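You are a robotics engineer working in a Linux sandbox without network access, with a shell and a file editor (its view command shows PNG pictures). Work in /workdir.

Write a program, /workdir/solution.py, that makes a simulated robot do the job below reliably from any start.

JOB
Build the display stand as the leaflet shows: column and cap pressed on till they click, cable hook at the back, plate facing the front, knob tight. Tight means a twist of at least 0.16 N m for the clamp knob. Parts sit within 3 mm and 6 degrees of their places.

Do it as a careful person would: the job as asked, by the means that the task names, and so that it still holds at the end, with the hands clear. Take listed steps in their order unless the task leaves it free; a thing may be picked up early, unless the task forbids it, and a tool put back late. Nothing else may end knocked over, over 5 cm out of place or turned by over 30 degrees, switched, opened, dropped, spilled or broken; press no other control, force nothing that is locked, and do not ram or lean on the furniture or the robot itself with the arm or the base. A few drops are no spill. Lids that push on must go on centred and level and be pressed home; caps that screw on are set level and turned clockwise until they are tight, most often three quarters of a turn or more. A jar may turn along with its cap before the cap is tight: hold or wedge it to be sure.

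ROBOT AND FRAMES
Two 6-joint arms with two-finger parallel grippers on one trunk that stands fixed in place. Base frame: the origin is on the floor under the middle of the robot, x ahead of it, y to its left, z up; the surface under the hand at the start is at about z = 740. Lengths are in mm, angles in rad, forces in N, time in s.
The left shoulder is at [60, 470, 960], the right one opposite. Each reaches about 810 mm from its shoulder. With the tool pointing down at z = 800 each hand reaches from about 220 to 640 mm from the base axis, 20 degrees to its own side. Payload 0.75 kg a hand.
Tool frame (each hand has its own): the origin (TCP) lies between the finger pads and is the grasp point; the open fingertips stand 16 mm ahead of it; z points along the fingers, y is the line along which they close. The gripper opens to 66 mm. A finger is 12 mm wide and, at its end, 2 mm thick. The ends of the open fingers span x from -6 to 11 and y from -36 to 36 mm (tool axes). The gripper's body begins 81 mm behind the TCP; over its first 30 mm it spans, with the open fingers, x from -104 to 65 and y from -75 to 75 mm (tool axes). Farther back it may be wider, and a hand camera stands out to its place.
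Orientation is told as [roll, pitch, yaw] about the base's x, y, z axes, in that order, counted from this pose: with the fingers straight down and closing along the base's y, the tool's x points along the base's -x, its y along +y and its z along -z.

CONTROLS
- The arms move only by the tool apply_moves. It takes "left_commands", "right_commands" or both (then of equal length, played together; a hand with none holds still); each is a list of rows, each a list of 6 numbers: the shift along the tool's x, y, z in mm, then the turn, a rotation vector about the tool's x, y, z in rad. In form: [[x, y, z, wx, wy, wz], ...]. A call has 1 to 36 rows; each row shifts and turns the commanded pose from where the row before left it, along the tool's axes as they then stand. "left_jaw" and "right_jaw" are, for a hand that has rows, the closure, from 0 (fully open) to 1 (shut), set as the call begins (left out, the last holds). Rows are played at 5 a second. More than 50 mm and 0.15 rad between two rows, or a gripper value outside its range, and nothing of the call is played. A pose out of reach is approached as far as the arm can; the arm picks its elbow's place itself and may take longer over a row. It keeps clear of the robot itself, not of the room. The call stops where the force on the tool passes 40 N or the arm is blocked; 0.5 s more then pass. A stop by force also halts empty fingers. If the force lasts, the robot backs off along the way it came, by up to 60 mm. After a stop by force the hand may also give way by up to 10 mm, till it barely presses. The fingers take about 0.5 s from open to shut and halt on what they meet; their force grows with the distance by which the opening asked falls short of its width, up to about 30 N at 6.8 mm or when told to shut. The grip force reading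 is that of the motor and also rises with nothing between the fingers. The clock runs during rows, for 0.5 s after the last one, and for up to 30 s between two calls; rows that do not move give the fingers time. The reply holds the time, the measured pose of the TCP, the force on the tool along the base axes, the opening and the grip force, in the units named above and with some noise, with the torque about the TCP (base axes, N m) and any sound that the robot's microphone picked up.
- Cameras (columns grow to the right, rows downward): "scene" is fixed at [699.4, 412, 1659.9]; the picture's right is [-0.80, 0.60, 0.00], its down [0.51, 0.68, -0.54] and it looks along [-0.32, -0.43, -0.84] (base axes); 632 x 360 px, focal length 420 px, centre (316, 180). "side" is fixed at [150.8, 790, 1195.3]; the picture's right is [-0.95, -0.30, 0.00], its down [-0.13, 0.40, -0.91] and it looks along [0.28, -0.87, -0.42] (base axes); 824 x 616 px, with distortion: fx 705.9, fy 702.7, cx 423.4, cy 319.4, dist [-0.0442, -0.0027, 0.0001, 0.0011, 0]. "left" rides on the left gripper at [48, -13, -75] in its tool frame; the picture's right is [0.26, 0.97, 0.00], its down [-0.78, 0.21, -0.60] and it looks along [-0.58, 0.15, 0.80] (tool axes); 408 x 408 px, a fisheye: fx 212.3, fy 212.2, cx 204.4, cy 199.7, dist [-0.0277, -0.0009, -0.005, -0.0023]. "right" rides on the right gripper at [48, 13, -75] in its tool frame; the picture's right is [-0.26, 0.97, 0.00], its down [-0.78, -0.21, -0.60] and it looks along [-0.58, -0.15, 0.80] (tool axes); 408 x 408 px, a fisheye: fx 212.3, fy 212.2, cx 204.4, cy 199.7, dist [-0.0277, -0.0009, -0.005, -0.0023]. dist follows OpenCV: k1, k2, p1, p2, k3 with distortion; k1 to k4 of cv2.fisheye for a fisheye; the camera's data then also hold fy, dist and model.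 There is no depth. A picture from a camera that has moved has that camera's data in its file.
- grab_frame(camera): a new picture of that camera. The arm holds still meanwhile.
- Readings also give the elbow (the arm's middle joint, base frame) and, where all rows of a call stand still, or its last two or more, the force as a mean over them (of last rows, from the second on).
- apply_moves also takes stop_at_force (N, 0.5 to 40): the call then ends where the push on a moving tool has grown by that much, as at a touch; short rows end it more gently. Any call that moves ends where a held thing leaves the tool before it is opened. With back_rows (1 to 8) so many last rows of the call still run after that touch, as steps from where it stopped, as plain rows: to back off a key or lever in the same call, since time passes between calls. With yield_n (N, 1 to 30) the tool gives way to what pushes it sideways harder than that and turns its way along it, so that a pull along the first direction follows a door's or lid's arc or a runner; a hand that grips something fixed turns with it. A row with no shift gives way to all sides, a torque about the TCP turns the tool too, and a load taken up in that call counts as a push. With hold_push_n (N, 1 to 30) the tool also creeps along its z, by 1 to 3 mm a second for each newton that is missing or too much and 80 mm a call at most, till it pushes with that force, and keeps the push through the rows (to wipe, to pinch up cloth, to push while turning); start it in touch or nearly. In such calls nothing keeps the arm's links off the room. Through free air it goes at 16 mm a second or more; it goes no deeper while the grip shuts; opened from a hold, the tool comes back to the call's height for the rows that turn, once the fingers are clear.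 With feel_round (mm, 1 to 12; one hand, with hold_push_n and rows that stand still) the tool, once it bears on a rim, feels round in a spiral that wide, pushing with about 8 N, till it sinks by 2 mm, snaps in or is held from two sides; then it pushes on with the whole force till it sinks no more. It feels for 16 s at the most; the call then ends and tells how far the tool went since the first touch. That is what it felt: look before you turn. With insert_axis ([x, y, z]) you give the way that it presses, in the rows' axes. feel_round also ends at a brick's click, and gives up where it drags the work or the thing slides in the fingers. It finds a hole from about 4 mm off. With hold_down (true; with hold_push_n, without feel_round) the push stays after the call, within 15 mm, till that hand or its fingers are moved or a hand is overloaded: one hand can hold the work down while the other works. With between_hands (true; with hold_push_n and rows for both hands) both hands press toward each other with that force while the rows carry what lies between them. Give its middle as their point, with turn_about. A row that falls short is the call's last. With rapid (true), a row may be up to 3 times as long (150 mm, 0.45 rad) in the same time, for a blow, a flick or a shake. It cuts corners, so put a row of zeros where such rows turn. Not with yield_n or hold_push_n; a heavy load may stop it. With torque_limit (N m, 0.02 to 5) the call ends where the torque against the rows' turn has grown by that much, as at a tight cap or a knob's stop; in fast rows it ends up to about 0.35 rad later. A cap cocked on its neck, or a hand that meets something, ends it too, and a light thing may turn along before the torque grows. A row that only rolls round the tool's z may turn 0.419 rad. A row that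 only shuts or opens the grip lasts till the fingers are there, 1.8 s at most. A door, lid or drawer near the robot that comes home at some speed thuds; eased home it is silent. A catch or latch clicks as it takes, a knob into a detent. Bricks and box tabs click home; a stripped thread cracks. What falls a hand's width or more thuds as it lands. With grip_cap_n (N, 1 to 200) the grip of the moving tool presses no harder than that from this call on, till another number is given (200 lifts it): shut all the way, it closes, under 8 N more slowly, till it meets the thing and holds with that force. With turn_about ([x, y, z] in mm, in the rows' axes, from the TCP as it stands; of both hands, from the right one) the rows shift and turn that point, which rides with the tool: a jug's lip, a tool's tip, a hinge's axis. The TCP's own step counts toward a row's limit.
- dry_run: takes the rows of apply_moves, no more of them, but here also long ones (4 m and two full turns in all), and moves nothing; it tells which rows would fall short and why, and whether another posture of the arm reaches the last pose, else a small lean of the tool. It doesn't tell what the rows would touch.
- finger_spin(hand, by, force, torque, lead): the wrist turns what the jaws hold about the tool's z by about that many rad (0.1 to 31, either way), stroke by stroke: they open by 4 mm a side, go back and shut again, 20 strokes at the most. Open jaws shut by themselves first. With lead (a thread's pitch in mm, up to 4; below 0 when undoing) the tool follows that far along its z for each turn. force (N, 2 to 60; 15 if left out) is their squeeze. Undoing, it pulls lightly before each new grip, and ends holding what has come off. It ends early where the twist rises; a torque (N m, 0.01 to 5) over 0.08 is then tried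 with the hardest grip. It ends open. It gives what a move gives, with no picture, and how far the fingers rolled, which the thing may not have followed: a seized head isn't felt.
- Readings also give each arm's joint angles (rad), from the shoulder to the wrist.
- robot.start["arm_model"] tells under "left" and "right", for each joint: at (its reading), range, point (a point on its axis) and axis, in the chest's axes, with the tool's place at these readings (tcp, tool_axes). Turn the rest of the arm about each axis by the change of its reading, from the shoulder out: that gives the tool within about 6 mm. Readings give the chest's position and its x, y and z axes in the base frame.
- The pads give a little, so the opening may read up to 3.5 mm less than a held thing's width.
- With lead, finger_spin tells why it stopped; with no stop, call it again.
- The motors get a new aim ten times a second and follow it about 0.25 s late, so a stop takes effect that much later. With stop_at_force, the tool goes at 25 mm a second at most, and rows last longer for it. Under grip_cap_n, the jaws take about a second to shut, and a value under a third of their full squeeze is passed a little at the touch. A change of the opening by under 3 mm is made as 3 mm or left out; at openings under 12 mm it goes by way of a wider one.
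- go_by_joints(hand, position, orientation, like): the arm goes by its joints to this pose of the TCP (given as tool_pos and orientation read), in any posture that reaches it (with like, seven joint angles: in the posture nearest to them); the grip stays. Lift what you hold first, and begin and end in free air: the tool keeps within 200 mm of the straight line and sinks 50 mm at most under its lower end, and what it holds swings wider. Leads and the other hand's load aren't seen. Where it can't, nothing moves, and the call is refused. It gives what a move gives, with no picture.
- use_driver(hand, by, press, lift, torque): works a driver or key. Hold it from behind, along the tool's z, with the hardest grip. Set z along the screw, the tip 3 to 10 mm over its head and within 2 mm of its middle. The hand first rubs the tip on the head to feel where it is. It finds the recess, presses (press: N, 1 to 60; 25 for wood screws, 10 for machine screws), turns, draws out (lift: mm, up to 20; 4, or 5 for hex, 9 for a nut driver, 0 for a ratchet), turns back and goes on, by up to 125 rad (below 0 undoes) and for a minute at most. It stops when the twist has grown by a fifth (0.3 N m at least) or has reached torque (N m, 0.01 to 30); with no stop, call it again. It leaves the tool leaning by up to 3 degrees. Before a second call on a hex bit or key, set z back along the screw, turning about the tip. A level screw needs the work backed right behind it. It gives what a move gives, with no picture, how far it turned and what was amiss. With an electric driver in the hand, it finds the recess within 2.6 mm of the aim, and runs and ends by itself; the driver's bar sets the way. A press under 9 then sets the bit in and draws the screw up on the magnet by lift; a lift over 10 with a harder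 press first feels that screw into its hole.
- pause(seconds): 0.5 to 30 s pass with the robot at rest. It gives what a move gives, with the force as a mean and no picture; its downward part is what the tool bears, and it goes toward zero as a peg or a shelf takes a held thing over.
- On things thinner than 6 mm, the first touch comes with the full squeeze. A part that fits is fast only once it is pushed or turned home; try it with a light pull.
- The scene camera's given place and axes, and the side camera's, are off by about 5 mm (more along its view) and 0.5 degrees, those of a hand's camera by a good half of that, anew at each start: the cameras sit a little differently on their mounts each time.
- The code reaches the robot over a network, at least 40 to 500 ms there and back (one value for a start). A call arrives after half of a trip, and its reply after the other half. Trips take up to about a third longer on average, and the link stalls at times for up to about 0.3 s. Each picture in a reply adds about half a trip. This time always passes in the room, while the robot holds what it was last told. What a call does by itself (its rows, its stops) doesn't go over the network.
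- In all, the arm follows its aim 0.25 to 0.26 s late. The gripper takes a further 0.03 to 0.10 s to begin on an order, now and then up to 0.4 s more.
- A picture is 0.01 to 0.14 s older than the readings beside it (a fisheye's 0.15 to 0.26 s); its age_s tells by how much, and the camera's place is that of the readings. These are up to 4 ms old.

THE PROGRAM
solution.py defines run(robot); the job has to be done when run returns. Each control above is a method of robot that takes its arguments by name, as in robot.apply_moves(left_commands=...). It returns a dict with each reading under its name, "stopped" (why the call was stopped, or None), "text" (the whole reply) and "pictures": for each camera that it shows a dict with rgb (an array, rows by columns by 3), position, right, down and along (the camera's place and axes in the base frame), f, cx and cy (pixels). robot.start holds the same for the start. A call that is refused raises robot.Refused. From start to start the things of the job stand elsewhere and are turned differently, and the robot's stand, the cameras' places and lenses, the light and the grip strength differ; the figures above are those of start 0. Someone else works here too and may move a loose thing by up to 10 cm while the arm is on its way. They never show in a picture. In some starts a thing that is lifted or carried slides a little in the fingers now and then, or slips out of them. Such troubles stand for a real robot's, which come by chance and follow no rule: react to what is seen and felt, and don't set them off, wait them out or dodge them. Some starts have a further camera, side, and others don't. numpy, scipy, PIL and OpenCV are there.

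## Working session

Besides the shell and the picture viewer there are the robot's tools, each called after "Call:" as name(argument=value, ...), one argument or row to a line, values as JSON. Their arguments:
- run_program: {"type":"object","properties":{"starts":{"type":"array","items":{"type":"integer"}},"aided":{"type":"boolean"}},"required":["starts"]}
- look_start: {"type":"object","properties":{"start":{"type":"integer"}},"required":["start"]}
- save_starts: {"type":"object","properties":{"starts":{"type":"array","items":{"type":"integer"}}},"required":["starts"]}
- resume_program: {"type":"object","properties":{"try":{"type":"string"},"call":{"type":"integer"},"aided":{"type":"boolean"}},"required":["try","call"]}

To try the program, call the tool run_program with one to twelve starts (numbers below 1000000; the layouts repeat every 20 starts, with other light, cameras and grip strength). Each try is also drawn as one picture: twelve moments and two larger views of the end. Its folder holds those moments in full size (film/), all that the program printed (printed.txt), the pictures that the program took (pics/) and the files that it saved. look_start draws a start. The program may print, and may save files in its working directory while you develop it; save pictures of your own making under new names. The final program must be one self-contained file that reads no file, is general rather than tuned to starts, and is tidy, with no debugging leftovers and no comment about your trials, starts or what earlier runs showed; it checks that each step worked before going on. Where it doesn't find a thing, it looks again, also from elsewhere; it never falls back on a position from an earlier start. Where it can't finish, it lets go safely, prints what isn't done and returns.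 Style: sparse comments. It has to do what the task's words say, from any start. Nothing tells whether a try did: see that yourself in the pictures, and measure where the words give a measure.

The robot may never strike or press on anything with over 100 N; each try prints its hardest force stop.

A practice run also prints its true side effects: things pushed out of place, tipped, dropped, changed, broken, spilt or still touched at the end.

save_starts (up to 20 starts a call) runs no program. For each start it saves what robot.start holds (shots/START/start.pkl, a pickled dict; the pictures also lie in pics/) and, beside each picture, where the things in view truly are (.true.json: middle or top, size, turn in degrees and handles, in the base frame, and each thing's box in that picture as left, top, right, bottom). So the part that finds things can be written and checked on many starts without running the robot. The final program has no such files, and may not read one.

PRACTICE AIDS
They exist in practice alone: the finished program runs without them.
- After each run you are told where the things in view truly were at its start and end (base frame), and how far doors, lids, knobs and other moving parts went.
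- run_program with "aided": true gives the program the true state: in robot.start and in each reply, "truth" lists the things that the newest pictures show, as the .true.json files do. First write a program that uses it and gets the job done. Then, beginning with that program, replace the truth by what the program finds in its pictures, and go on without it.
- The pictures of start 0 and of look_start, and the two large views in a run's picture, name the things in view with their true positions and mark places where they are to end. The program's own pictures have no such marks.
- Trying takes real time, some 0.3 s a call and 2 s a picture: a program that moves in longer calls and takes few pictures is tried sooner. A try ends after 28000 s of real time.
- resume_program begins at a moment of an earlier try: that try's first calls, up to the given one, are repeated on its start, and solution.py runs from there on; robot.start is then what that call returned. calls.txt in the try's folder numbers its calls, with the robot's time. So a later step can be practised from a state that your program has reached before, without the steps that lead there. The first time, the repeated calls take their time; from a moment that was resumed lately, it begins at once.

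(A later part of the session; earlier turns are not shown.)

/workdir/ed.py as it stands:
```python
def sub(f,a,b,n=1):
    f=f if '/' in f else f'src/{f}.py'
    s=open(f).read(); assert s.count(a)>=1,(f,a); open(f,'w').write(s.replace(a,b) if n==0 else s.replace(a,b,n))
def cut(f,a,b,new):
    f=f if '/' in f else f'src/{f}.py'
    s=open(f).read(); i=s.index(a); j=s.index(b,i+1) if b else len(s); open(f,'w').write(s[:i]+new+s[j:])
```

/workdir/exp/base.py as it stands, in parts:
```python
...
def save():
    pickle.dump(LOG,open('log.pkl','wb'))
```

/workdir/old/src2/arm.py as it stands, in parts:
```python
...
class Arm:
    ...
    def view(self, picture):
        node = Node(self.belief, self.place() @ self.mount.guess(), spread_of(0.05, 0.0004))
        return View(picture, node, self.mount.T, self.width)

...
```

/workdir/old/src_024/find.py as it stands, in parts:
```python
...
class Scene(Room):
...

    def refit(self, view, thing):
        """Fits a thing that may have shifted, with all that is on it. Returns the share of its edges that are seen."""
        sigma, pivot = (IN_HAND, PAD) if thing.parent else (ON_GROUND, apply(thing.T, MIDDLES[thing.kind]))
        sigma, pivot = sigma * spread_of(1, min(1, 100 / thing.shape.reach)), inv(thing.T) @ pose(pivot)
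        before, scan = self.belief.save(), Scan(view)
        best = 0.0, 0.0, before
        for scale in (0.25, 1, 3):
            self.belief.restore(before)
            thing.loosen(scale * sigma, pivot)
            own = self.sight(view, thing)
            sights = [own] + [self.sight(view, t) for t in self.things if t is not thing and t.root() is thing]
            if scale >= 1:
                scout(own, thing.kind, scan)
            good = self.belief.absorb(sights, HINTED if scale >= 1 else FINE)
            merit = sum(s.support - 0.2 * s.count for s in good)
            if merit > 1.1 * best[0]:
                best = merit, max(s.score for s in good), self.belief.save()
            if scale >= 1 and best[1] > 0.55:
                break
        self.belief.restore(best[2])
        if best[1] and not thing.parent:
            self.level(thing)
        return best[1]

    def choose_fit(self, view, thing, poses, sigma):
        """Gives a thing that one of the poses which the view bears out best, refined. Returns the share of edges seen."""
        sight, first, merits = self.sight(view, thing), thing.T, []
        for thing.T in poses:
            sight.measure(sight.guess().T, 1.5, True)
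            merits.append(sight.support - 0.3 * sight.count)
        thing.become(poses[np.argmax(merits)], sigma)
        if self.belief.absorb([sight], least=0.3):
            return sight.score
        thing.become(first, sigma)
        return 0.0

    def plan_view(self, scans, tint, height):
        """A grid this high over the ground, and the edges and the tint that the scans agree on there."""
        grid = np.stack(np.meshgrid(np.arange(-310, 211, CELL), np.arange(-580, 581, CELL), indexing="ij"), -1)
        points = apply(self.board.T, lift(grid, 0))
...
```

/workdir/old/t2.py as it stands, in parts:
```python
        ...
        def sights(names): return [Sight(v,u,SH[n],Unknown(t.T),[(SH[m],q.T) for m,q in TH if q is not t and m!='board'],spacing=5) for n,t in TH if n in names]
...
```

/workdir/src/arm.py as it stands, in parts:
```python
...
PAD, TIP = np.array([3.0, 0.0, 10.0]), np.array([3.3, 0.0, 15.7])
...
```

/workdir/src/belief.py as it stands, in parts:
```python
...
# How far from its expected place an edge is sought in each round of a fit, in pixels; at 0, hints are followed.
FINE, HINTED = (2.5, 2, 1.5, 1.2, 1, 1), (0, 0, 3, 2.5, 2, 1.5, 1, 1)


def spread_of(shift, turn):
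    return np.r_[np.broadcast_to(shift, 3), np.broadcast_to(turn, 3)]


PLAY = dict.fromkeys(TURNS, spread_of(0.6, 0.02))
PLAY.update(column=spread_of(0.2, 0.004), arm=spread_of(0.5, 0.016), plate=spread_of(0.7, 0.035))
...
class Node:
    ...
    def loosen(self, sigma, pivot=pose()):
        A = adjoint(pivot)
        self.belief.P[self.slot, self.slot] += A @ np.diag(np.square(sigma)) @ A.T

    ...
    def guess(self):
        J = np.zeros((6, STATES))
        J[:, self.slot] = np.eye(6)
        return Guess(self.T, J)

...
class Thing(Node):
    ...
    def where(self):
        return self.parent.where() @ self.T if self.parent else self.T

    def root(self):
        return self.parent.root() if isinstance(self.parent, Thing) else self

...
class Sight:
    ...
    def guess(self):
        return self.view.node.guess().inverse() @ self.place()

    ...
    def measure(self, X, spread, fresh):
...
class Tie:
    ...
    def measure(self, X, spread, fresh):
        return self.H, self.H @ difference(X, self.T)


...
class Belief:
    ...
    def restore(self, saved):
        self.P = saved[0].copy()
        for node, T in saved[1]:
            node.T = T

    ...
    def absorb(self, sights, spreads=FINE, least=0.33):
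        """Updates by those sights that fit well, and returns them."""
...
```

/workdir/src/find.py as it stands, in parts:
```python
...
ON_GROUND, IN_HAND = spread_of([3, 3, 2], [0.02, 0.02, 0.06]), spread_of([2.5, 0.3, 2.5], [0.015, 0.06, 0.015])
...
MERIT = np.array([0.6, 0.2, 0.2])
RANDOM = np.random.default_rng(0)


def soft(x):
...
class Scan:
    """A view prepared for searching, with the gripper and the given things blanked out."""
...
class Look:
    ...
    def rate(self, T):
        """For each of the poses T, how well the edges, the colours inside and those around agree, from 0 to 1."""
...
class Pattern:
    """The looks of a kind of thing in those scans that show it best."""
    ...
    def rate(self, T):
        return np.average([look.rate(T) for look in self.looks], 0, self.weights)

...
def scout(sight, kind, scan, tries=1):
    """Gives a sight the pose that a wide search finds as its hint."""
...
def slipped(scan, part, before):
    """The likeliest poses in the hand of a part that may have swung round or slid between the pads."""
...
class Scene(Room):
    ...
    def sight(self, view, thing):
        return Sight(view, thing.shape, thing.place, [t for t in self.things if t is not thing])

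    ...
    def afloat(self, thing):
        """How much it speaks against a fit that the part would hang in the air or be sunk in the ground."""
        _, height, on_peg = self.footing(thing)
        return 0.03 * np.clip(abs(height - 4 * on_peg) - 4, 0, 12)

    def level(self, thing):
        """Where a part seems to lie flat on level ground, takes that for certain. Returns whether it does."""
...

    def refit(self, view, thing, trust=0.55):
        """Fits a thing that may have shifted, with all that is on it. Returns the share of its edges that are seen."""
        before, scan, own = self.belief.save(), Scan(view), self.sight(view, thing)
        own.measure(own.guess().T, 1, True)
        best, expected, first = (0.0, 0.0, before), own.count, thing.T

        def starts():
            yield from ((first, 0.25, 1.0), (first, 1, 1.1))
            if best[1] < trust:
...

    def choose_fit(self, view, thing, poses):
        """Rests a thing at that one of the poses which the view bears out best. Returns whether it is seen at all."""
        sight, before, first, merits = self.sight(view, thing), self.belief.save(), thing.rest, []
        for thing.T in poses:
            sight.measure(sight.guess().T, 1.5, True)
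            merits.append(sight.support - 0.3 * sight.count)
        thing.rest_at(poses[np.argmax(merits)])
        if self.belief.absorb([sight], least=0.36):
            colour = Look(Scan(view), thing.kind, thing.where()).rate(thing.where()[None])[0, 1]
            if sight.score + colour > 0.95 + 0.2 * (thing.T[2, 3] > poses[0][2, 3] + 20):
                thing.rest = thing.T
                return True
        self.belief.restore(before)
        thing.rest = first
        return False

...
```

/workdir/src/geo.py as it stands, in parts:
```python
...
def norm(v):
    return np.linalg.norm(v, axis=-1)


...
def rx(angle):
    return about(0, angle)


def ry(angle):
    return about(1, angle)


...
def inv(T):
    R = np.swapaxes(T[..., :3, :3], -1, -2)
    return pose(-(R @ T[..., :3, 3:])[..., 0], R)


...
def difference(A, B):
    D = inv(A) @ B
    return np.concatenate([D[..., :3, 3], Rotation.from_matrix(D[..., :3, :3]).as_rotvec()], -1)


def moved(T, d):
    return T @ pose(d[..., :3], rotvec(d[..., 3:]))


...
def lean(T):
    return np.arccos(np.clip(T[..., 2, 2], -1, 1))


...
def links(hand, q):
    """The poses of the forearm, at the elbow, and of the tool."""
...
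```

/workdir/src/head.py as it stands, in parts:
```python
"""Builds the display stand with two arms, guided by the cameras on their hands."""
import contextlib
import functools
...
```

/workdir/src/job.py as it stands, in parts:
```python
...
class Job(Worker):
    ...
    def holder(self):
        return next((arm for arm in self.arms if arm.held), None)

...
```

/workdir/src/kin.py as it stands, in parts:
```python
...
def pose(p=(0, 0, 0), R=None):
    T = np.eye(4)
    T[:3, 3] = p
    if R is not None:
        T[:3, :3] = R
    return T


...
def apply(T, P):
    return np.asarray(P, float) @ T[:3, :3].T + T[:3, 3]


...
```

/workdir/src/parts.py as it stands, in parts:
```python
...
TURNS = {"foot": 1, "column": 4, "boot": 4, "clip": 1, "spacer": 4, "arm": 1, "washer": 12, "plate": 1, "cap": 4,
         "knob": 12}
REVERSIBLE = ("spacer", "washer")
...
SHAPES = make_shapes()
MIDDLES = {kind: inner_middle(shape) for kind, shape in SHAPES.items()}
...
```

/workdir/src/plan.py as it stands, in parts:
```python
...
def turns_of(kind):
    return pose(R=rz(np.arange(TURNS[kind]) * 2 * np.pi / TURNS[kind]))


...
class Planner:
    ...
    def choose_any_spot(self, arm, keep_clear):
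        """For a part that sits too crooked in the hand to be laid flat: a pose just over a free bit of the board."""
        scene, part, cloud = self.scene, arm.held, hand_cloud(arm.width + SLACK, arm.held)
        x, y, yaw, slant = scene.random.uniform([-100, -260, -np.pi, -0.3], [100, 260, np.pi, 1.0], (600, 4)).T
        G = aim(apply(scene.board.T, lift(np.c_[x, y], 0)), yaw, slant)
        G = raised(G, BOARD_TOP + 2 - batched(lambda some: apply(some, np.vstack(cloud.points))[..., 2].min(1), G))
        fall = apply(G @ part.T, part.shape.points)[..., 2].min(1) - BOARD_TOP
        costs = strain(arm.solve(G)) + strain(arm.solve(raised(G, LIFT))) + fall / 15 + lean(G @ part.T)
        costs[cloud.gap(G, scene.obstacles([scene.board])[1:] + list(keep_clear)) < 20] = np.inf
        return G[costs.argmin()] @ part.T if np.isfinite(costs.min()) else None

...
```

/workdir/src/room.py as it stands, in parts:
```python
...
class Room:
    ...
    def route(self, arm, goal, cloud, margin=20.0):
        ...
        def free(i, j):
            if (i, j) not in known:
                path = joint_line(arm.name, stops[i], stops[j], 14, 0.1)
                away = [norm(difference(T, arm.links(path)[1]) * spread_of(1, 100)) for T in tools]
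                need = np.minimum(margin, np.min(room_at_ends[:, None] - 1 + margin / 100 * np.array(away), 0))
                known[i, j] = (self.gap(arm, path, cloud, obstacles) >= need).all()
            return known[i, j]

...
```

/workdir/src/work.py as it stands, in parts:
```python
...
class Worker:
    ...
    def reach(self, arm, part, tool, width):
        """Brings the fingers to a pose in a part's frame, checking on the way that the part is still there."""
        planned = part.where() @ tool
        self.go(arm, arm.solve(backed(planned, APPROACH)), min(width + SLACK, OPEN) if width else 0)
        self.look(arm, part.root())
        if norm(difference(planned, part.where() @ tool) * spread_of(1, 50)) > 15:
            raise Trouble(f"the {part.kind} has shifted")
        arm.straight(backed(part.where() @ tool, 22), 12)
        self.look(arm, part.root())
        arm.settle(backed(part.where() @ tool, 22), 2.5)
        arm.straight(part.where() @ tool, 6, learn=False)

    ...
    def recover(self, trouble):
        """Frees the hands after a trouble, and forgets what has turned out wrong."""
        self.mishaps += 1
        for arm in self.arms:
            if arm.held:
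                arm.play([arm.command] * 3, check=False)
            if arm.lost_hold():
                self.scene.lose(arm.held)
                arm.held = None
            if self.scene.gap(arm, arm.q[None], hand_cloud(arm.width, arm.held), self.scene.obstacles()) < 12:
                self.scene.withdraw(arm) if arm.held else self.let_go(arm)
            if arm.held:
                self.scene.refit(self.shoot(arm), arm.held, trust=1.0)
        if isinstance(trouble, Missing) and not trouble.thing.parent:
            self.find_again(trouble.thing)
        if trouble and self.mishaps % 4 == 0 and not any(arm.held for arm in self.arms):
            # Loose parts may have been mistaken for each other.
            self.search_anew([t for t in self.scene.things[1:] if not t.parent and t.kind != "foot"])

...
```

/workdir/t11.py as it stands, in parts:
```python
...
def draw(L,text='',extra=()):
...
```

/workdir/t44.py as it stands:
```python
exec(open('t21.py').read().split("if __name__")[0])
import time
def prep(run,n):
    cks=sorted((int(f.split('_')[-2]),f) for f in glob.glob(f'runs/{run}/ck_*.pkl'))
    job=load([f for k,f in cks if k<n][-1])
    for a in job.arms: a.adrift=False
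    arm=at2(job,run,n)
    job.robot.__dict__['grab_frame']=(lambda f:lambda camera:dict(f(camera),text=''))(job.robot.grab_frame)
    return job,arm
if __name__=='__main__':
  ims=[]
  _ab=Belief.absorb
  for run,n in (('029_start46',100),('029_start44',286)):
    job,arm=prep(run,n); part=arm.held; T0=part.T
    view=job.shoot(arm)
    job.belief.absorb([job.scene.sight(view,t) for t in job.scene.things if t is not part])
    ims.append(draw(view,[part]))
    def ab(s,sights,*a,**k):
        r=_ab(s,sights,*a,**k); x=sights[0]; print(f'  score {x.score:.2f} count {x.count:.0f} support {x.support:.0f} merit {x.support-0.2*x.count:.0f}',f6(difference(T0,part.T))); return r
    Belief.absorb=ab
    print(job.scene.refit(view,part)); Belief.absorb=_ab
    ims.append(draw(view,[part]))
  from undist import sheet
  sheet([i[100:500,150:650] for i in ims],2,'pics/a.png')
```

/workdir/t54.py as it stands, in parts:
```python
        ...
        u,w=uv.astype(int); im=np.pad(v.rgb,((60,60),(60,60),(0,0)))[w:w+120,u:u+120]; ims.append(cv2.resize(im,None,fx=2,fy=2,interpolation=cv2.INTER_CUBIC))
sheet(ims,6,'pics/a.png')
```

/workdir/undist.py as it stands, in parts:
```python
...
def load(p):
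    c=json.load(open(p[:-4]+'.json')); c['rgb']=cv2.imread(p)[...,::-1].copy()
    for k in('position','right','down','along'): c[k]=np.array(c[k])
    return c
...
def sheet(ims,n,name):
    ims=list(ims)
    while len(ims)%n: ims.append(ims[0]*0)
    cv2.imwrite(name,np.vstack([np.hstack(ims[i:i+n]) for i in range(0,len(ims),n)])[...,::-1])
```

```bash
cd /workdir; grep -v "   add" o1.txt o2.txt | cut -c1-150; grep -v -E " learn |anchor" runs/032_start103/printed.txt | grep -B14 -A14 "no free way" | cut -c1-170;  grep -v -E " learn |anchor" runs/032_start114/printed.txt | grep -B12 -A10 "no free way" | cut -c1-170
```

```text
o1.txt:79 12 [['washer'], []]  25s
o1.txt:99 11 [['washer'], []] washer:5.0/t0 23s
o1.txt:20 12 [['washer'], []]  19s
o1.txt:21 12 [['arm', 'boot', 'washer'], []]  23s
o1.txt:22 12 [['column'], []]  24s
o1.txt:23 12 [['column', 'spacer'], []] column:11.5/t90 25s
o1.txt:24 12 [[]]  22s
o1.txt:25 12 [['column'], []] washer:3.5/t0 27s
o1.txt:26 12 [['column'], []]  23s
o1.txt:27 11 [['washer', 'column', 'spacer'], []] washer:3.6/t0 29s
o1.txt:28 12 [['column'], []]  28s
o1.txt:29 11 [['washer'], []]  25s
o1.txt:30 12 [['washer'], []]  27s
o1.txt:31 12 [[]]  21s
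o1.txt:32 12 [['clip', 'boot', 'washer', 'column', 'spacer'], ['spacer'], []] spacer:4.4/t12 34s
o1.txt:33 12 [['washer'], []] spacer:3.3/t15 washer:3.6/t0 22s
o2.txt:34 12 [['washer'], []] column:7.3/t90 washer:3.5/t0 23s
o2.txt:35 12 [['washer'], []]  22s
o2.txt:36 12 [[]]  21s
o2.txt:37 12 [['washer', 'column'], []]  24s
o2.txt:38 12 [['washer', 'column'], []]  25s
o2.txt:39 11 [['clip', 'washer', 'spacer', 'column', 'spacer'], []] washer:4.0/t0 31s
o2.txt:80 12 [['washer'], []]  23s
o2.txt:81 12 [['boot', 'washer', 'column'], []]  31s
o2.txt:82 12 [['column'], []]  22s
o2.txt:83 12 [['column'], []]  28s
o2.txt:85 12 [[]]  23s
o2.txt:87 11 [['washer', 'column'], []]  29s
o2.txt:88 12 [['clip', 'washer', 'column'], []]  29s
o2.txt:90 12 [['plate', 'clip', 'washer', 'spacer'], []] washer:4.4/t0 25s
o2.txt:93 12 [['washer'], []] spacer:3.1/t15 washer:3.9/t0 19s
o2.txt:94 12 [['washer'], []] washer:4.6/t0 20s
[241]     refit plate 0.73 moved [-0.1 -0.0 0.1 -0.1 0.4 -0.1]
[241]     refit foot 0.85 moved [-0.0 -0.0 -0.0 -0.1 -0.0 0.1]
[241]      on seat [-3.0 -2.0 59.2 -1.0 0.6 -0.6]
[244]     settle 1.8 in 3 calls [1.0 -0.9 -1.0 0.0 0.7 0.1]
[246]     refit plate 0.74 moved [-0.1 -0.0 0.1 -0.0 0.2 -0.0]
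[246]      on seat [0.3 -0.5 28.5 -0.2 0.6 -0.2]
[249]     grip 39 -> 39.2
[249]     withdraw right
[250] == plate real 1735 sim 538
[252]     refit foot 0.84 moved [-0.4 -0.1 0.1 0.0 0.0 -0.0]
[252]     seen on post plate 1.00 (69.8,0.0,39.4 y8.7 t3.6) true[382.0, -14.0, 916.0] y84 t5 mine[385. -12. 916.]
The plate is on.
[252] == cap real 1745 sim 540
[252]   reach right cap at (333.1,138.8,748.3 y-108.1 t0.0) tilt 23 q [ 1.13  1.16  0.66  0.04  0.97 -0.19] true[332.0, 137.0, 757.0] y-108 t0 mine[333. 139. 757.]
Trouble: no free way for the right arm.
[252] == cap real 1747 sim 540
[252]   reach left cap at (333.1,138.8,748.3 y-108.1 t0.0) tilt 45 q [ 0.55  0.61  2.01  1.25  0.79 -2.37] true[332.0, 137.0, 757.0] y-108 t0 mine[333. 139. 757.]
[255]     refit cap 0.71 moved [0.1 0.3 -0.2 -0.0 -0.0 -0.1]
[257]     refit cap 0.70 moved [0.1 0.1 -0.0 -0.0 0.0 -0.1]
[258]     settle 2.3 in 1 calls [-0.7 2.2 0.1 0.0 0.1 0.4]
[259]     settle 1.2 in 0 calls [-1.7 0.2 -0.2 0.0 -0.0 0.0]
[260]     grip 0 -> 35.6
[262]     refit cap 0.57 moved [0.8 -0.1 1.4 -0.1 -0.3 0.2]
[262]   picked width 35.6 off [1.1 -0.0 -0.1 -0.1 0.0 -0.2]
[262] == cap real 1793 sim 568
[262]   install cap left low 0 entry 8 tilt 45
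[264]     refit cap 0.67 moved [-0.1 -0.0 -0.0 -0.1 0.2 -0.1]
[264]     refit foot 0.81 moved [-0.0 -0.0 -0.1 0.0 -0.0 0.1]
[264]      on seat [-7.8 6.7 24.8 0.8 0.9 0.7]
The spacer is on.
[326] == arm real 2000 sim 666
[326]   reach right arm at (567.9,102.3,748.3 y-134.9 t0.1) tilt 45 q [ 0.85  1.16  0.76 -0.08  0.44  0.16] true[548.0, 81.0, 787.0] y-135 t0 mine[547.  81. 788.]
[328]     refit arm 0.72 moved [0.0 0.3 -0.2 -0.0 0.1 -0.1]
[330]     refit arm 0.70 moved [-0.1 0.3 -0.0 -0.0 -0.0 -0.1]
[331]     settle 1.4 in 1 calls [2.0 -0.1 0.9 0.1 0.3 -0.1]
[332]     settle 0.6 in 0 calls [-0.5 -0.5 -0.1 0.2 0.1 -0.1]
[333]     grip 0 -> 25.5
[335]     refit arm 0.70 moved [-0.2 0.1 0.4 -0.1 0.2 -0.0]
[335]   picked width 25.5 off [0.7 -0.1 0.1 -0.1 -0.1 0.1]
[335] == arm real 2042 sim 686
[335]   put (442.0,-297.5,748.0 y-45.0 t0.0)
Trouble: no free way for the right arm.
[337]     refit arm 0.70 moved [-0.1 0.0 0.1 -0.0 0.1 -0.0]
[337] == arm real 2141 sim 718
[337]   put (473.4,-7.5,748.0 y-157.5 t0.0)
[339]     refit arm 0.72 moved [0.0 0.0 0.1 -0.0 0.1 0.0]
[340]     settle 2.6 in 0 calls [-1.7 2.2 -0.8 -0.5 -0.2 -0.1]
[343]     grip 40 -> 39.2
[343]     withdraw right
[344] == arm real 2183 sim 734
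[344]   reach right arm at (473.9,-6.5,748.0 y-157.6 t0.0) tilt 8 q [ 0.88  0.97  0.94 -0.02  1.11  0.52] true[446.0, -18.0, 836.0] y-157 t1 mine[447. -18. 788.]
[346]     refit arm 0.75 moved [0.1 -0.4 -0.1 0.0 -0.1 0.4]
```

```bash
cd /workdir; cat > t55.py <<'E'
import glob,re,collections,numpy as np
S=collections.defaultdict(list)
for d in sorted(glob.glob('runs/03[0-9]_start*')):
    held=None
    for l in open(d+'/printed.txt'):
        m=re.match(r'\[(\d+)\]\s+install (\w+)',l)
        if m: held=m[2]
        if '==' in l or 'Trouble' in l: held=None
        m=re.match(r'\[(\d+)\]\s+refit (\w+) ([-\d.]+)',l)
        if m and m[2]==held: S[held].append((float(m[3]),d[5:]+':'+m[1]))
for k,v in S.items():
    v.sort(); print(k,len(v),np.percentile([x[0] for x in v],[5,25,50,75]).round(2),v[:7])
E
python3 t55.py
```

```text
column 62 [0.6  0.7  0.74 0.8 ] [(0.6, '032_start113:77'), (0.6, '032_start113:81'), (0.6, '032_start113:85'), (0.6, '032_start113:90'), (0.66, '030_start73:96'), (0.66, '032_start105:99'), (0.68, '030_start72:69')]
boot 75 [0.53 0.58 0.63 0.68] [(0.48, '032_start101:88'), (0.49, '030_start73:120'), (0.49, '032_start109:61'), (0.53, '030_start64:82'), (0.53, '032_start101:90'), (0.53, '032_start105:138'), (0.53, '032_start109:65')]
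clip 65 [0.54 0.56 0.58 0.62] [(0.49, '032_start109:108'), (0.5, '030_start64:109'), (0.53, '030_start72:112'), (0.54, '030_start62:136'), (0.54, '030_start62:141'), (0.54, '032_start113:218'), (0.55, '030_start72:108')]
spacer 111 [0.49 0.55 0.59 0.64] [(0.45, '030_start64:128'), (0.45, '030_start64:133'), (0.45, '030_start64:157'), (0.47, '032_start109:155'), (0.48, '032_start100:293'), (0.49, '030_start64:151'), (0.49, '032_start108:167')]
arm 61 [0.5  0.56 0.6  0.63] [(0.47, '032_start119:237'), (0.48, '030_start71:232'), (0.5, '030_start66:167'), (0.5, '030_start71:226'), (0.51, '030_start66:171'), (0.52, '032_start119:243'), (0.53, '030_start78:220')]
washer 68 [0.55 0.65 0.69 0.74] [(0.49, '032_start108:216'), (0.5, '032_start113:342'), (0.55, '030_start62:295'), (0.55, '030_start62:301'), (0.56, '032_start119:296'), (0.57, '032_start101:223'), (0.57, '032_start113:350')]
plate 55 [0.58 0.64 0.7  0.73] [(0.54, '032_start109:228'), (0.58, '032_start108:236'), (0.58, '032_start108:241'), (0.58, '032_start109:224'), (0.6, '032_start105:292'), (0.61, '030_start62:322'), (0.61, '030_start62:327')]
cap 64 [0.47 0.55 0.6  0.65] [(0.42, '032_start116:316'), (0.44, '032_start116:313'), (0.47, '032_start113:410'), (0.47, '032_start119:349'), (0.47, '032_start119:352'), (0.5, '032_start108:257'), (0.5, '032_start119:346')]
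knob 50 [0.64 0.7  0.73 0.76] [(0.63, '030_start62:375'), (0.64, '032_start108:282'), (0.64, '032_start109:309'), (0.65, '032_start105:335'), (0.65, '032_start109:313'), (0.66, '032_start109:318'), (0.67, '030_start71:348')]
```

```bash
cd /workdir; cat > t56.py <<'E'
exec(open('t44.py').read().split("if __name__=='__main__':\n  ims")[0])
import sys,re
cv2.setNumThreads(1)
def cases():
    for d in sorted(glob.glob('runs/032_start*')):
        for l in open(d+'/printed.txt'):
            m=re.match(r'\[(\d+)\]\s+picked',l)
            if m:
                f=glob.glob(f'{d}/ck_{int(m[1]):04d}_*.pkl')
                if f: yield f[0]
def gap(kind,A,B):
    S=turns_of(kind)
    if kind in REVERSIBLE: S=np.r_[S,pose(SHAPES[kind].centre,rx(np.pi))@pose(-SHAPES[kind].centre)@S]
    d=difference(A@pose(MIDDLES[kind]),B@S@pose(MIDDLES[kind]))
    if TURNS[kind]==12: return norm(d[:,:3]).min(),np.degrees(min(lean(inv(A)@B@S)))
    k=norm(d[:,3:]).argmin(); return norm(d[k,:3]),np.degrees(norm(d[k,3:]))
if __name__=='__main__':
  part_n,parts=int(sys.argv[1]),int(sys.argv[2]); only=sys.argv[3:] 
  for i,f in enumerate(cases()):
    if i%parts!=part_n: continue
    job=load(f); arm=job.holder()
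    if not arm or only and arm.held.kind not in only: continue
    part=arm.held; view=job.views[-1]; sc=job.scene
    s0=sc.refit(view,part); T0=part.T; before=job.belief.save(); rng=np.random.default_rng(i); out=[]
    for size in (0.35,0.7,1.0):
        job.belief.restore(before)
        turn=rng.choice([-1,1])*size*rng.uniform(0.2,1.0)*(0.3 if part.kind=='column' else 1); a=rng.uniform(0,6.3); sh=size*12*np.array([np.cos(a),0,np.sin(a)])
        part.T=pose(PAD+sh,ry(turn))@pose(-PAD)@T0
        t=time.time(); s=sc.refit(view,part); e=gap(part.kind,T0,part.T)
        out.append(f"{'BAD' if e[0]>2.5 or e[1]>5 else 'ok '} {s:.2f} {e[0]:4.1f}mm {e[1]:3.0f}d {time.time()-t:2.0f}s")
    print(f[14:],part.kind,f'{s0:.2f} |',' | '.join(out),flush=True)
E
(python3 t56.py 0 2 > o1.txt 2>&1 & python3 t56.py 1 2 > o2.txt 2>&1; wait); cat o1.txt o2.txt | wc -l; cat o1.txt o2.txt | grep -E "BAD|rror" | sort -k2,2
```

```text
135
101/ck_0081_boot.pkl boot 0.55 | BAD 0.63  8.0mm  22d  0s | ok  0.55  0.1mm   0d  1s | ok  0.55  0.1mm   0d  1s
79/ck_0093_boot.pkl boot 0.73 | ok  0.73  0.5mm   0d  0s | BAD 0.68  6.6mm  14d  0s | ok  0.49  0.1mm   0d  1s
114/ck_0423_cap.pkl cap 0.60 | ok  0.52  0.5mm   1d  1s | BAD 0.50  1.6mm   5d  1s | ok  0.59  0.3mm   0d  1s
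100/ck_0081_clip.pkl clip 0.60 | ok  0.60  1.1mm   3d  0s | ok  0.65  1.2mm   3d  1s | BAD 0.75  7.2mm  19d  0s
101/ck_0116_clip.pkl clip 0.67 | BAD 0.60  7.1mm  17d  0s | BAD 0.70  7.1mm  17d  0s | ok  0.63  0.5mm   0d  1s
103/ck_0113_clip.pkl clip 0.63 | ok  0.63  0.7mm   0d  0s | ok  0.64  0.6mm   0d  1s | BAD 0.65 12.8mm  28d  0s
109/ck_0106_clip.pkl clip 0.49 | ok  0.46  0.7mm   1d  2s | ok  0.47  0.6mm   0d  2s | BAD 0.50  3.2mm   0d  2s
117/ck_0143_clip.pkl clip 0.67 | ok  0.68  0.2mm   0d  0s | BAD 0.64  4.1mm  25d  0s | ok  0.67  0.3mm   0d  1s
101/ck_0055_column.pkl column 0.81 | ok  0.80  1.6mm   0d  0s | BAD 0.76  3.5mm   0d  0s | BAD 0.56  9.8mm   2d  0s
103/ck_0055_column.pkl column 0.71 | ok  0.71  0.4mm   0d  0s | BAD 0.60  3.9mm   1d  0s | ok  0.71  0.2mm   0d  1s
105/ck_0081_column.pkl column 0.54 | BAD 0.58  4.3mm   2d  0s | BAD 0.66  3.8mm   2d  0s | BAD 0.63 19.7mm   2d  1s
108/ck_0060_column.pkl column 0.71 | ok  0.61  2.5mm   0d  0s | BAD 0.58  3.2mm   1d  0s | ok  0.71  0.1mm   0d  1s
114/ck_0153_column.pkl column 0.59 | ok  0.59  0.3mm   0d  0s | BAD 0.60  5.0mm   0d  1s | ok  0.60  0.5mm   0d  1s
116/ck_0057_column.pkl column 0.82 | ok  0.82  0.3mm   0d  0s | BAD 0.66  5.9mm   1d  0s | ok  0.81  0.4mm   0d  0s
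117/ck_0077_column.pkl column 0.73 | ok  0.74  0.6mm   0d  0s | BAD 0.68  4.3mm   0d  0s | BAD 0.56  4.8mm   1d  0s
119/ck_0076_column.pkl column 0.82 | ok  0.82  0.2mm   0d  0s | ok  0.82  0.3mm   0d  0s | BAD 0.56  8.1mm   1d  0s
117/ck_0383_knob.pkl knob 0.75 | ok  0.75  0.4mm   0d  1s | BAD 0.55  0.7mm   8d  0s | ok  0.75  0.4mm   0d  1s
117/ck_0324_plate.pkl plate 0.76 | BAD 0.61  5.0mm   3d  0s | ok  0.62  0.8mm   0d  1s | BAD 0.55  6.5mm   8d  0s
119/ck_0210_spacer.pkl spacer 0.62 | BAD 0.39  3.5mm  89d  1s | BAD 0.53  7.2mm   8d  1s | BAD 0.54  7.2mm   8d  1s
79/ck_0175_spacer.pkl spacer 0.73 | BAD 0.59  3.2mm   8d  0s | ok  0.74  0.1mm   0d  1s | ok  0.44  0.1mm   0d  1s
79/ck_0203_spacer.pkl spacer 0.69 | ok  0.69  0.8mm   3d  0s | ok  0.49  0.2mm   0d  1s | BAD 0.56  2.6mm   4d  1s
103/ck_0211_washer.pkl washer 0.73 | BAD 0.57  1.2mm   6d  0s | ok  0.73  0.2mm   1d  1s | ok  0.72  0.3mm   1d  1s
105/ck_0259_washer.pkl washer 0.71 | BAD 0.62  3.3mm   3d  1s | ok  0.64  2.2mm   2d  1s | BAD 0.61  3.8mm   4d  1s
```

```bash
cd /workdir; cp o1.txt o1_a.txt; cp o2.txt o2_a.txt; sed -i 's/s=sc.refit(view,part); e=/s=sc.refit(view,part,**KW); e=/; s/^def cases/KW=dict(trust=float(os.environ.get("TRUST",0.55)))\ndef cases/' t56.py; (TRUST=1 python3 t56.py 0 2 > o1.txt 2>&1 & TRUST=1 python3 t56.py 1 2 > o2.txt 2>&1; wait); cat o1.txt o2.txt | wc -l; cat o1.txt o2.txt | grep -E "BAD|rror" | sort -k2,2
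```

```text
135
114/ck_0423_cap.pkl cap 0.60 | BAD 0.53  5.8mm  26d  1s | BAD 0.50  1.6mm   5d  1s | BAD 0.51  3.6mm  40d  1s
101/ck_0055_column.pkl column 0.81 | ok  0.80  1.6mm   0d  1s | BAD 0.76  3.5mm   0d  1s | ok  0.79  1.7mm   0d  1s
105/ck_0081_column.pkl column 0.54 | BAD 0.58  4.3mm   2d  1s | BAD 0.66  3.8mm   2d  1s | BAD 0.52 18.9mm   1d  1s
117/ck_0077_column.pkl column 0.73 | ok  0.74  0.6mm   0d  1s | BAD 0.68  4.3mm   0d  1s | BAD 0.52  5.7mm   2d  1s
108/ck_0164_spacer.pkl spacer 0.49 | ok  0.51  1.3mm   3d  1s | ok  0.52  0.8mm   3d  1s | BAD 0.47  1.9mm   5d  1s
119/ck_0210_spacer.pkl spacer 0.62 | BAD 0.54  7.2mm   8d  1s | ok  0.69  1.2mm   3d  1s | ok  0.42  0.1mm   1d  1s
79/ck_0203_spacer.pkl spacer 0.69 | ok  0.62  1.2mm   4d  1s | ok  0.48  0.5mm   0d  1s | BAD 0.56  2.9mm   4d  1s
105/ck_0259_washer.pkl washer 0.71 | BAD 0.63  3.1mm   3d  1s | BAD 0.61  3.3mm   3d  1s | BAD 0.62  3.7mm   4d  1s
```

```bash
cd /workdir; cat > t57.py <<'E'
exec(open('t56.py').read().split("if __name__=='__main__':\n  part_n")[0])
from undist import sheet
f='runs/032_start'+sys.argv[1]; i=list(cases()).index(f)
job=load(f); arm=job.holder(); part=arm.held; view=job.views[-1]; sc=job.scene
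s0=sc.refit(view,part); T0=part.T; before=job.belief.save(); rng=np.random.default_rng(i); ims=[cv2.resize((255*(view.rgb/255.)**0.6).astype(np.uint8),None,fx=2,fy=2,interpolation=cv2.INTER_CUBIC),draw(view,[part])]
_ab=Belief.absorb
def ab(s,sights,*a,**k):
    r=_ab(s,sights,*a,**k); x=sights[0]; rt=Pattern([Scan(view)],part.kind,part.where()).rate(part.where()[None])[0]
    print(f'    score {x.score:.2f} count {x.count:.0f} support {x.support:.0f} merit {x.support-0.2*x.count:.0f} rate {rt.round(2)}',np.round(gap(part.kind,T0,part.T),1)); return r
Belief.absorb=ab; sc.refit(view,part,1)
for size in (0.35,0.7,1.0):
    job.belief.restore(before); print()
    turn=rng.choice([-1,1])*size*rng.uniform(0.2,1.0)*(0.3 if part.kind=='column' else 1); a=rng.uniform(0,6.3); sh=size*12*np.array([np.cos(a),0,np.sin(a)])
    part.T=pose(PAD+sh,ry(turn))@pose(-PAD)@T0
    s=sc.refit(view,part,1); ims.append(draw(view,[part]))
sheet([cv2.resize(i[160:460,260:600],None,fx=1.5,fy=1.5) for i in ims],3,'pics/a.png')
E
python3 t57.py 114/ck_0423_cap.pkl
```

```text
    score 0.59 count 122 support 74 merit 50 rate [0.44 0.8  0.86] [0.1 0.1]
    score 0.59 count 122 support 74 merit 50 rate [0.44 0.8  0.86] [0.1 0.1]
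    score 0.48 count 117 support 58 merit 35 rate [0.5  0.73 0.85] [1.8 9.6]
    score 0.49 count 114 support 58 merit 35 rate [0.5  0.74 0.84] [ 2.1 10.2]
    score 0.50 count 113 support 59 merit 36 rate [0.49 0.74 0.84] [ 2.3 10.7]
    score 0.52 count 109 support 58 merit 36 rate [0.42 0.86 0.8 ] [ 3.7 39.1]
    score 0.59 count 122 support 74 merit 50 rate [0.45 0.82 0.86] [0.2 0.2]
    score 0.52 count 108 support 58 merit 36 rate [0.42 0.87 0.8 ] [ 3.8 39. ]

    score 0.24 count 111 support 28 merit 6 rate [0.15 0.88 0.64] [ 4.8 16.4]
    score 0.39 count 119 support 47 merit 23 rate [0.38 0.85 0.85] [ 4.4 11.7]
    score 0.49 count 116 support 58 merit 35 rate [0.5  0.74 0.85] [ 2. 10.]
    score 0.48 count 117 support 58 merit 35 rate [0.5  0.73 0.85] [1.8 9.7]
    score 0.51 count 122 support 64 merit 39 rate [0.45 0.79 0.86] [0.3 1.6]
    score 0.51 count 109 support 57 merit 36 rate [0.42 0.86 0.8 ] [ 3.7 39.1]
    score 0.51 count 108 support 57 merit 35 rate [0.42 0.87 0.8 ] [ 4.1 38.1]
    score 0.52 count 108 support 58 merit 36 rate [0.42 0.87 0.78] [ 5.8 25.6]

    score 0.12 count 112 support 13 merit -9 rate [0.04 0.71 0.65] [8.3 8.7]
    score 0.50 count 119 support 61 merit 37 rate [0.39 0.84 0.85] [1.6 5.2]
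    score 0.47 count 117 support 56 merit 33 rate [0.5  0.75 0.85] [ 2. 10.]
    score 0.50 count 115 support 59 merit 36 rate [0.5  0.73 0.84] [ 2.  10.1]
    score 0.42 count 123 support 53 merit 29 rate [0.47 0.8  0.86] [1.  3.7]
    score 0.52 count 108 support 57 merit 36 rate [0.42 0.87 0.8 ] [ 4.  38.6]
    score 0.53 count 108 support 59 merit 37 rate [0.44 0.85 0.79] [ 5.3 20.3]
    score 0.51 count 110 support 58 merit 36 rate [0.42 0.87 0.79] [ 3.7 39.6]

    score 0.11 count 112 support 12 merit -10 rate [0.02 0.61 0.6 ] [12.1 47.1]
    score 0.40 count 131 support 54 merit 28 rate [0.32 0.77 0.77] [ 4.2 52. ]
    score 0.45 count 114 support 52 merit 29 rate [0.5  0.76 0.85] [ 2.4 10.8]
    score 0.49 count 117 support 58 merit 35 rate [0.5  0.73 0.85] [1.8 9.6]
    score 0.45 count 121 support 56 merit 31 rate [0.48 0.71 0.86] [0.9 7.8]
    score 0.52 count 109 support 58 merit 36 rate [0.46 0.81 0.81] [ 3.7 14.6]
    score 0.52 count 108 support 58 merit 36 rate [0.42 0.86 0.8 ] [ 3.8 39. ]
    score 0.44 count 119 support 53 merit 30 rate [0.45 0.89 0.77] [ 3.2 45.5]
```

View /workdir/pics/a.png

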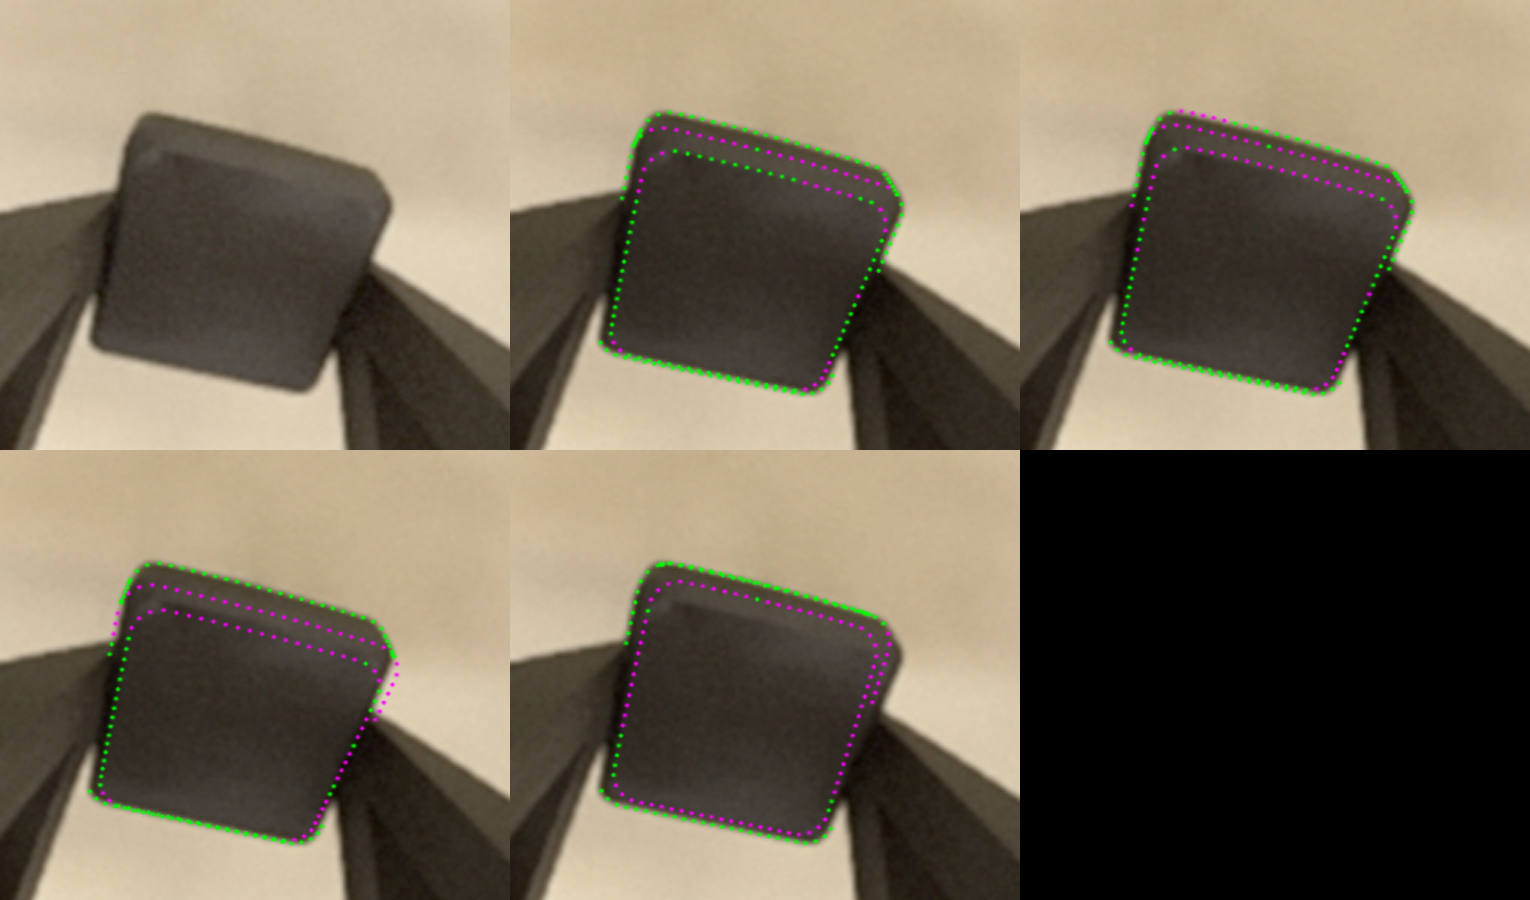

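```bash
cd /workdir; cat > e1.py <<'E'
from ed import *
cut('find','''    def refit(self''','''    def choose_fit''','''    def refit(self, view, thing):
        """Fits a thing that may have shifted, with all that is on it. Returns the share of its edges that are seen."""
        before, scan, own = self.belief.save(), Scan(view), self.sight(view, thing)
        own.measure(own.guess().T, 1, True)
        expected, first, fits = own.count, thing.T, [Fit(0.0, 0.0, thing.T, before)]

        def attempt(T, scale):
            self.belief.restore(before)
            thing.T = T
            sigma, pivot = (IN_HAND, PAD) if thing.parent else (ON_GROUND, apply(thing.T, MIDDLES[thing.kind]))
            thing.loosen(scale * sigma * spread_of(1, min(1, 100 / thing.shape.reach)), inv(thing.T) @ pose(pivot))
            own = self.sight(view, thing)
            sights = [own] + [self.sight(view, t) for t in self.things if t is not thing and t.root() is thing]
            if scale >= 1:
                scout(own, thing.kind, scan)
            good = self.belief.absorb(sights, HINTED if scale >= 1 else FINE)
            own.score *= min(1, own.count / (0.6 * expected + 1))
            handicap = 1 if scale < 0.5 else 1.1 + 0.015 * min(apart(first, thing.T), 10)
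            merit = sum(s.support - 0.2 * s.count for s in good) / handicap
            fits.append(Fit(merit, max([s.score for s in good], default=0.0), thing.T, self.belief.save()))
            fits.sort(key=lambda fit: -fit.merit)

        attempt(first, 0.25)
        attempt(first, 1)
        if thing.parent:
            for T in slipped(scan, thing, first):
                attempt(T, 1)
            for count in (3, 1):
                for fit, turn in itertools.product(fits[:count], (-1, 0, 1)):
                    pivot = pose(apply(fit.T, MIDDLES[thing.kind]))
                    attempt(pivot @ pose(R=ry(3 * turn / thing.shape.reach)) @ inv(pivot) @ fit.T, 0.9)
        elif fits[0].score < 0.55:
            attempt(first, 3)
        self.belief.restore(fits[0].state)
        if fits[0].score and not thing.parent and not self.level(thing) and apart(first, thing.T) > 4:
            return fits[0].score - 0.1 - self.afloat(thing)
        return fits[0].score

''')
sub('find','''RANDOM = np.random.default_rng(0)
''','''RANDOM = np.random.default_rng(0)
Fit = collections.namedtuple("Fit", "merit score T state")
''')
sub('head','import contextlib','import collections\nimport contextlib')
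sub('geo','''def moved(T, d):''','''def apart(A, B, lever=50):
    """How far two poses are apart, with turns counted at the end of a lever."""
    return norm(difference(A, B) * spread_of(1, lever))


def moved(T, d):''')
sub('belief','''def spread_of(shift, turn):
    return np.r_[np.broadcast_to(shift, 3), np.broadcast_to(turn, 3)]


PLAY''','''PLAY''')
sub('belief','''(0, 0, 3, 2.5, 2, 1.5, 1, 1)


PLAY''','''(0, 0, 3, 2.5, 2, 1.5, 1, 1)
PLAY''')
sub('geo','''def apart(A''','''def spread_of(shift, turn):
    return np.r_[np.broadcast_to(shift, 3), np.broadcast_to(turn, 3)]


def apart(A''')
sub('work','''norm(difference(planned, part.where() @ tool) * spread_of(1, 50)) > 15''','''apart(planned, part.where() @ tool) > 15''')
sub('room','''norm(difference(T, arm.links(path)[1]) * spread_of(1, 100)) for T''','''apart(T, arm.links(path)[1], 100) for T''')
sub('work''',''', arm.held, trust=1.0)''',''', arm.held)''')
E
python3 e1.py; sed -i 's/,\*\*KW)/)/; s/s0=sc.refit(view,part); T0=part.T; before/Tc=part.T; s0=sc.refit(view,part); T0=part.T; e0=gap(part.kind,Tc,T0); before/; s/f.{s0:.2f} |.,/f"{s0:.2f} {e0[0]:.1f} {e0[1]:.0f}",("JUMP" if e0[0]>1.5 or e0[1]>3 else ""),"|",/' t56.py;  (python3 t56.py 0 2 > o1.txt 2>&1 & python3 t56.py 1 2 > o2.txt 2>&1; wait); cat o1.txt o2.txt | wc -l; cat o1.txt o2.txt | grep -E "BAD|rror|JUMP" | sort -k2,2
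```

```text
135
109/ck_0278_cap.pkl cap 0.49 6.7 9 JUMP | ok  0.48  0.4mm   0d  1s | ok  0.48  0.3mm   0d  1s | ok  0.49  0.4mm   0d  1s
114/ck_0423_cap.pkl cap 0.60 0.1 0  | BAD 0.55  4.1mm  15d  1s | ok  0.60  0.1mm   0d  1s | ok  0.60  0.1mm   0d  1s
116/ck_0301_cap.pkl cap 0.61 6.7 1 JUMP | ok  0.61  0.1mm   0d  1s | ok  0.61  0.1mm   0d  1s | ok  0.61  0.0mm   0d  1s
105/ck_0081_column.pkl column 0.54 0.1 0  | BAD 0.66  3.6mm   2d  1s | BAD 0.66  3.7mm   2d  1s | BAD 0.52 19.1mm   1d  1s
117/ck_0077_column.pkl column 0.73 0.1 0  | ok  0.74  0.6mm   0d  1s | ok  0.73  0.9mm   0d  1s | BAD 0.58 11.4mm   1d  1s
119/ck_0210_spacer.pkl spacer 0.71 1.1 3 JUMP | ok  0.69  0.5mm   0d  1s | BAD 0.53  6.7mm   6d  1s | ok  0.60  0.1mm   0d  1s
105/ck_0259_washer.pkl washer 0.71 0.2 0  | BAD 0.63  3.0mm   3d  1s | ok  0.66  1.8mm   2d  1s | BAD 0.62  3.2mm   3d  1s
```

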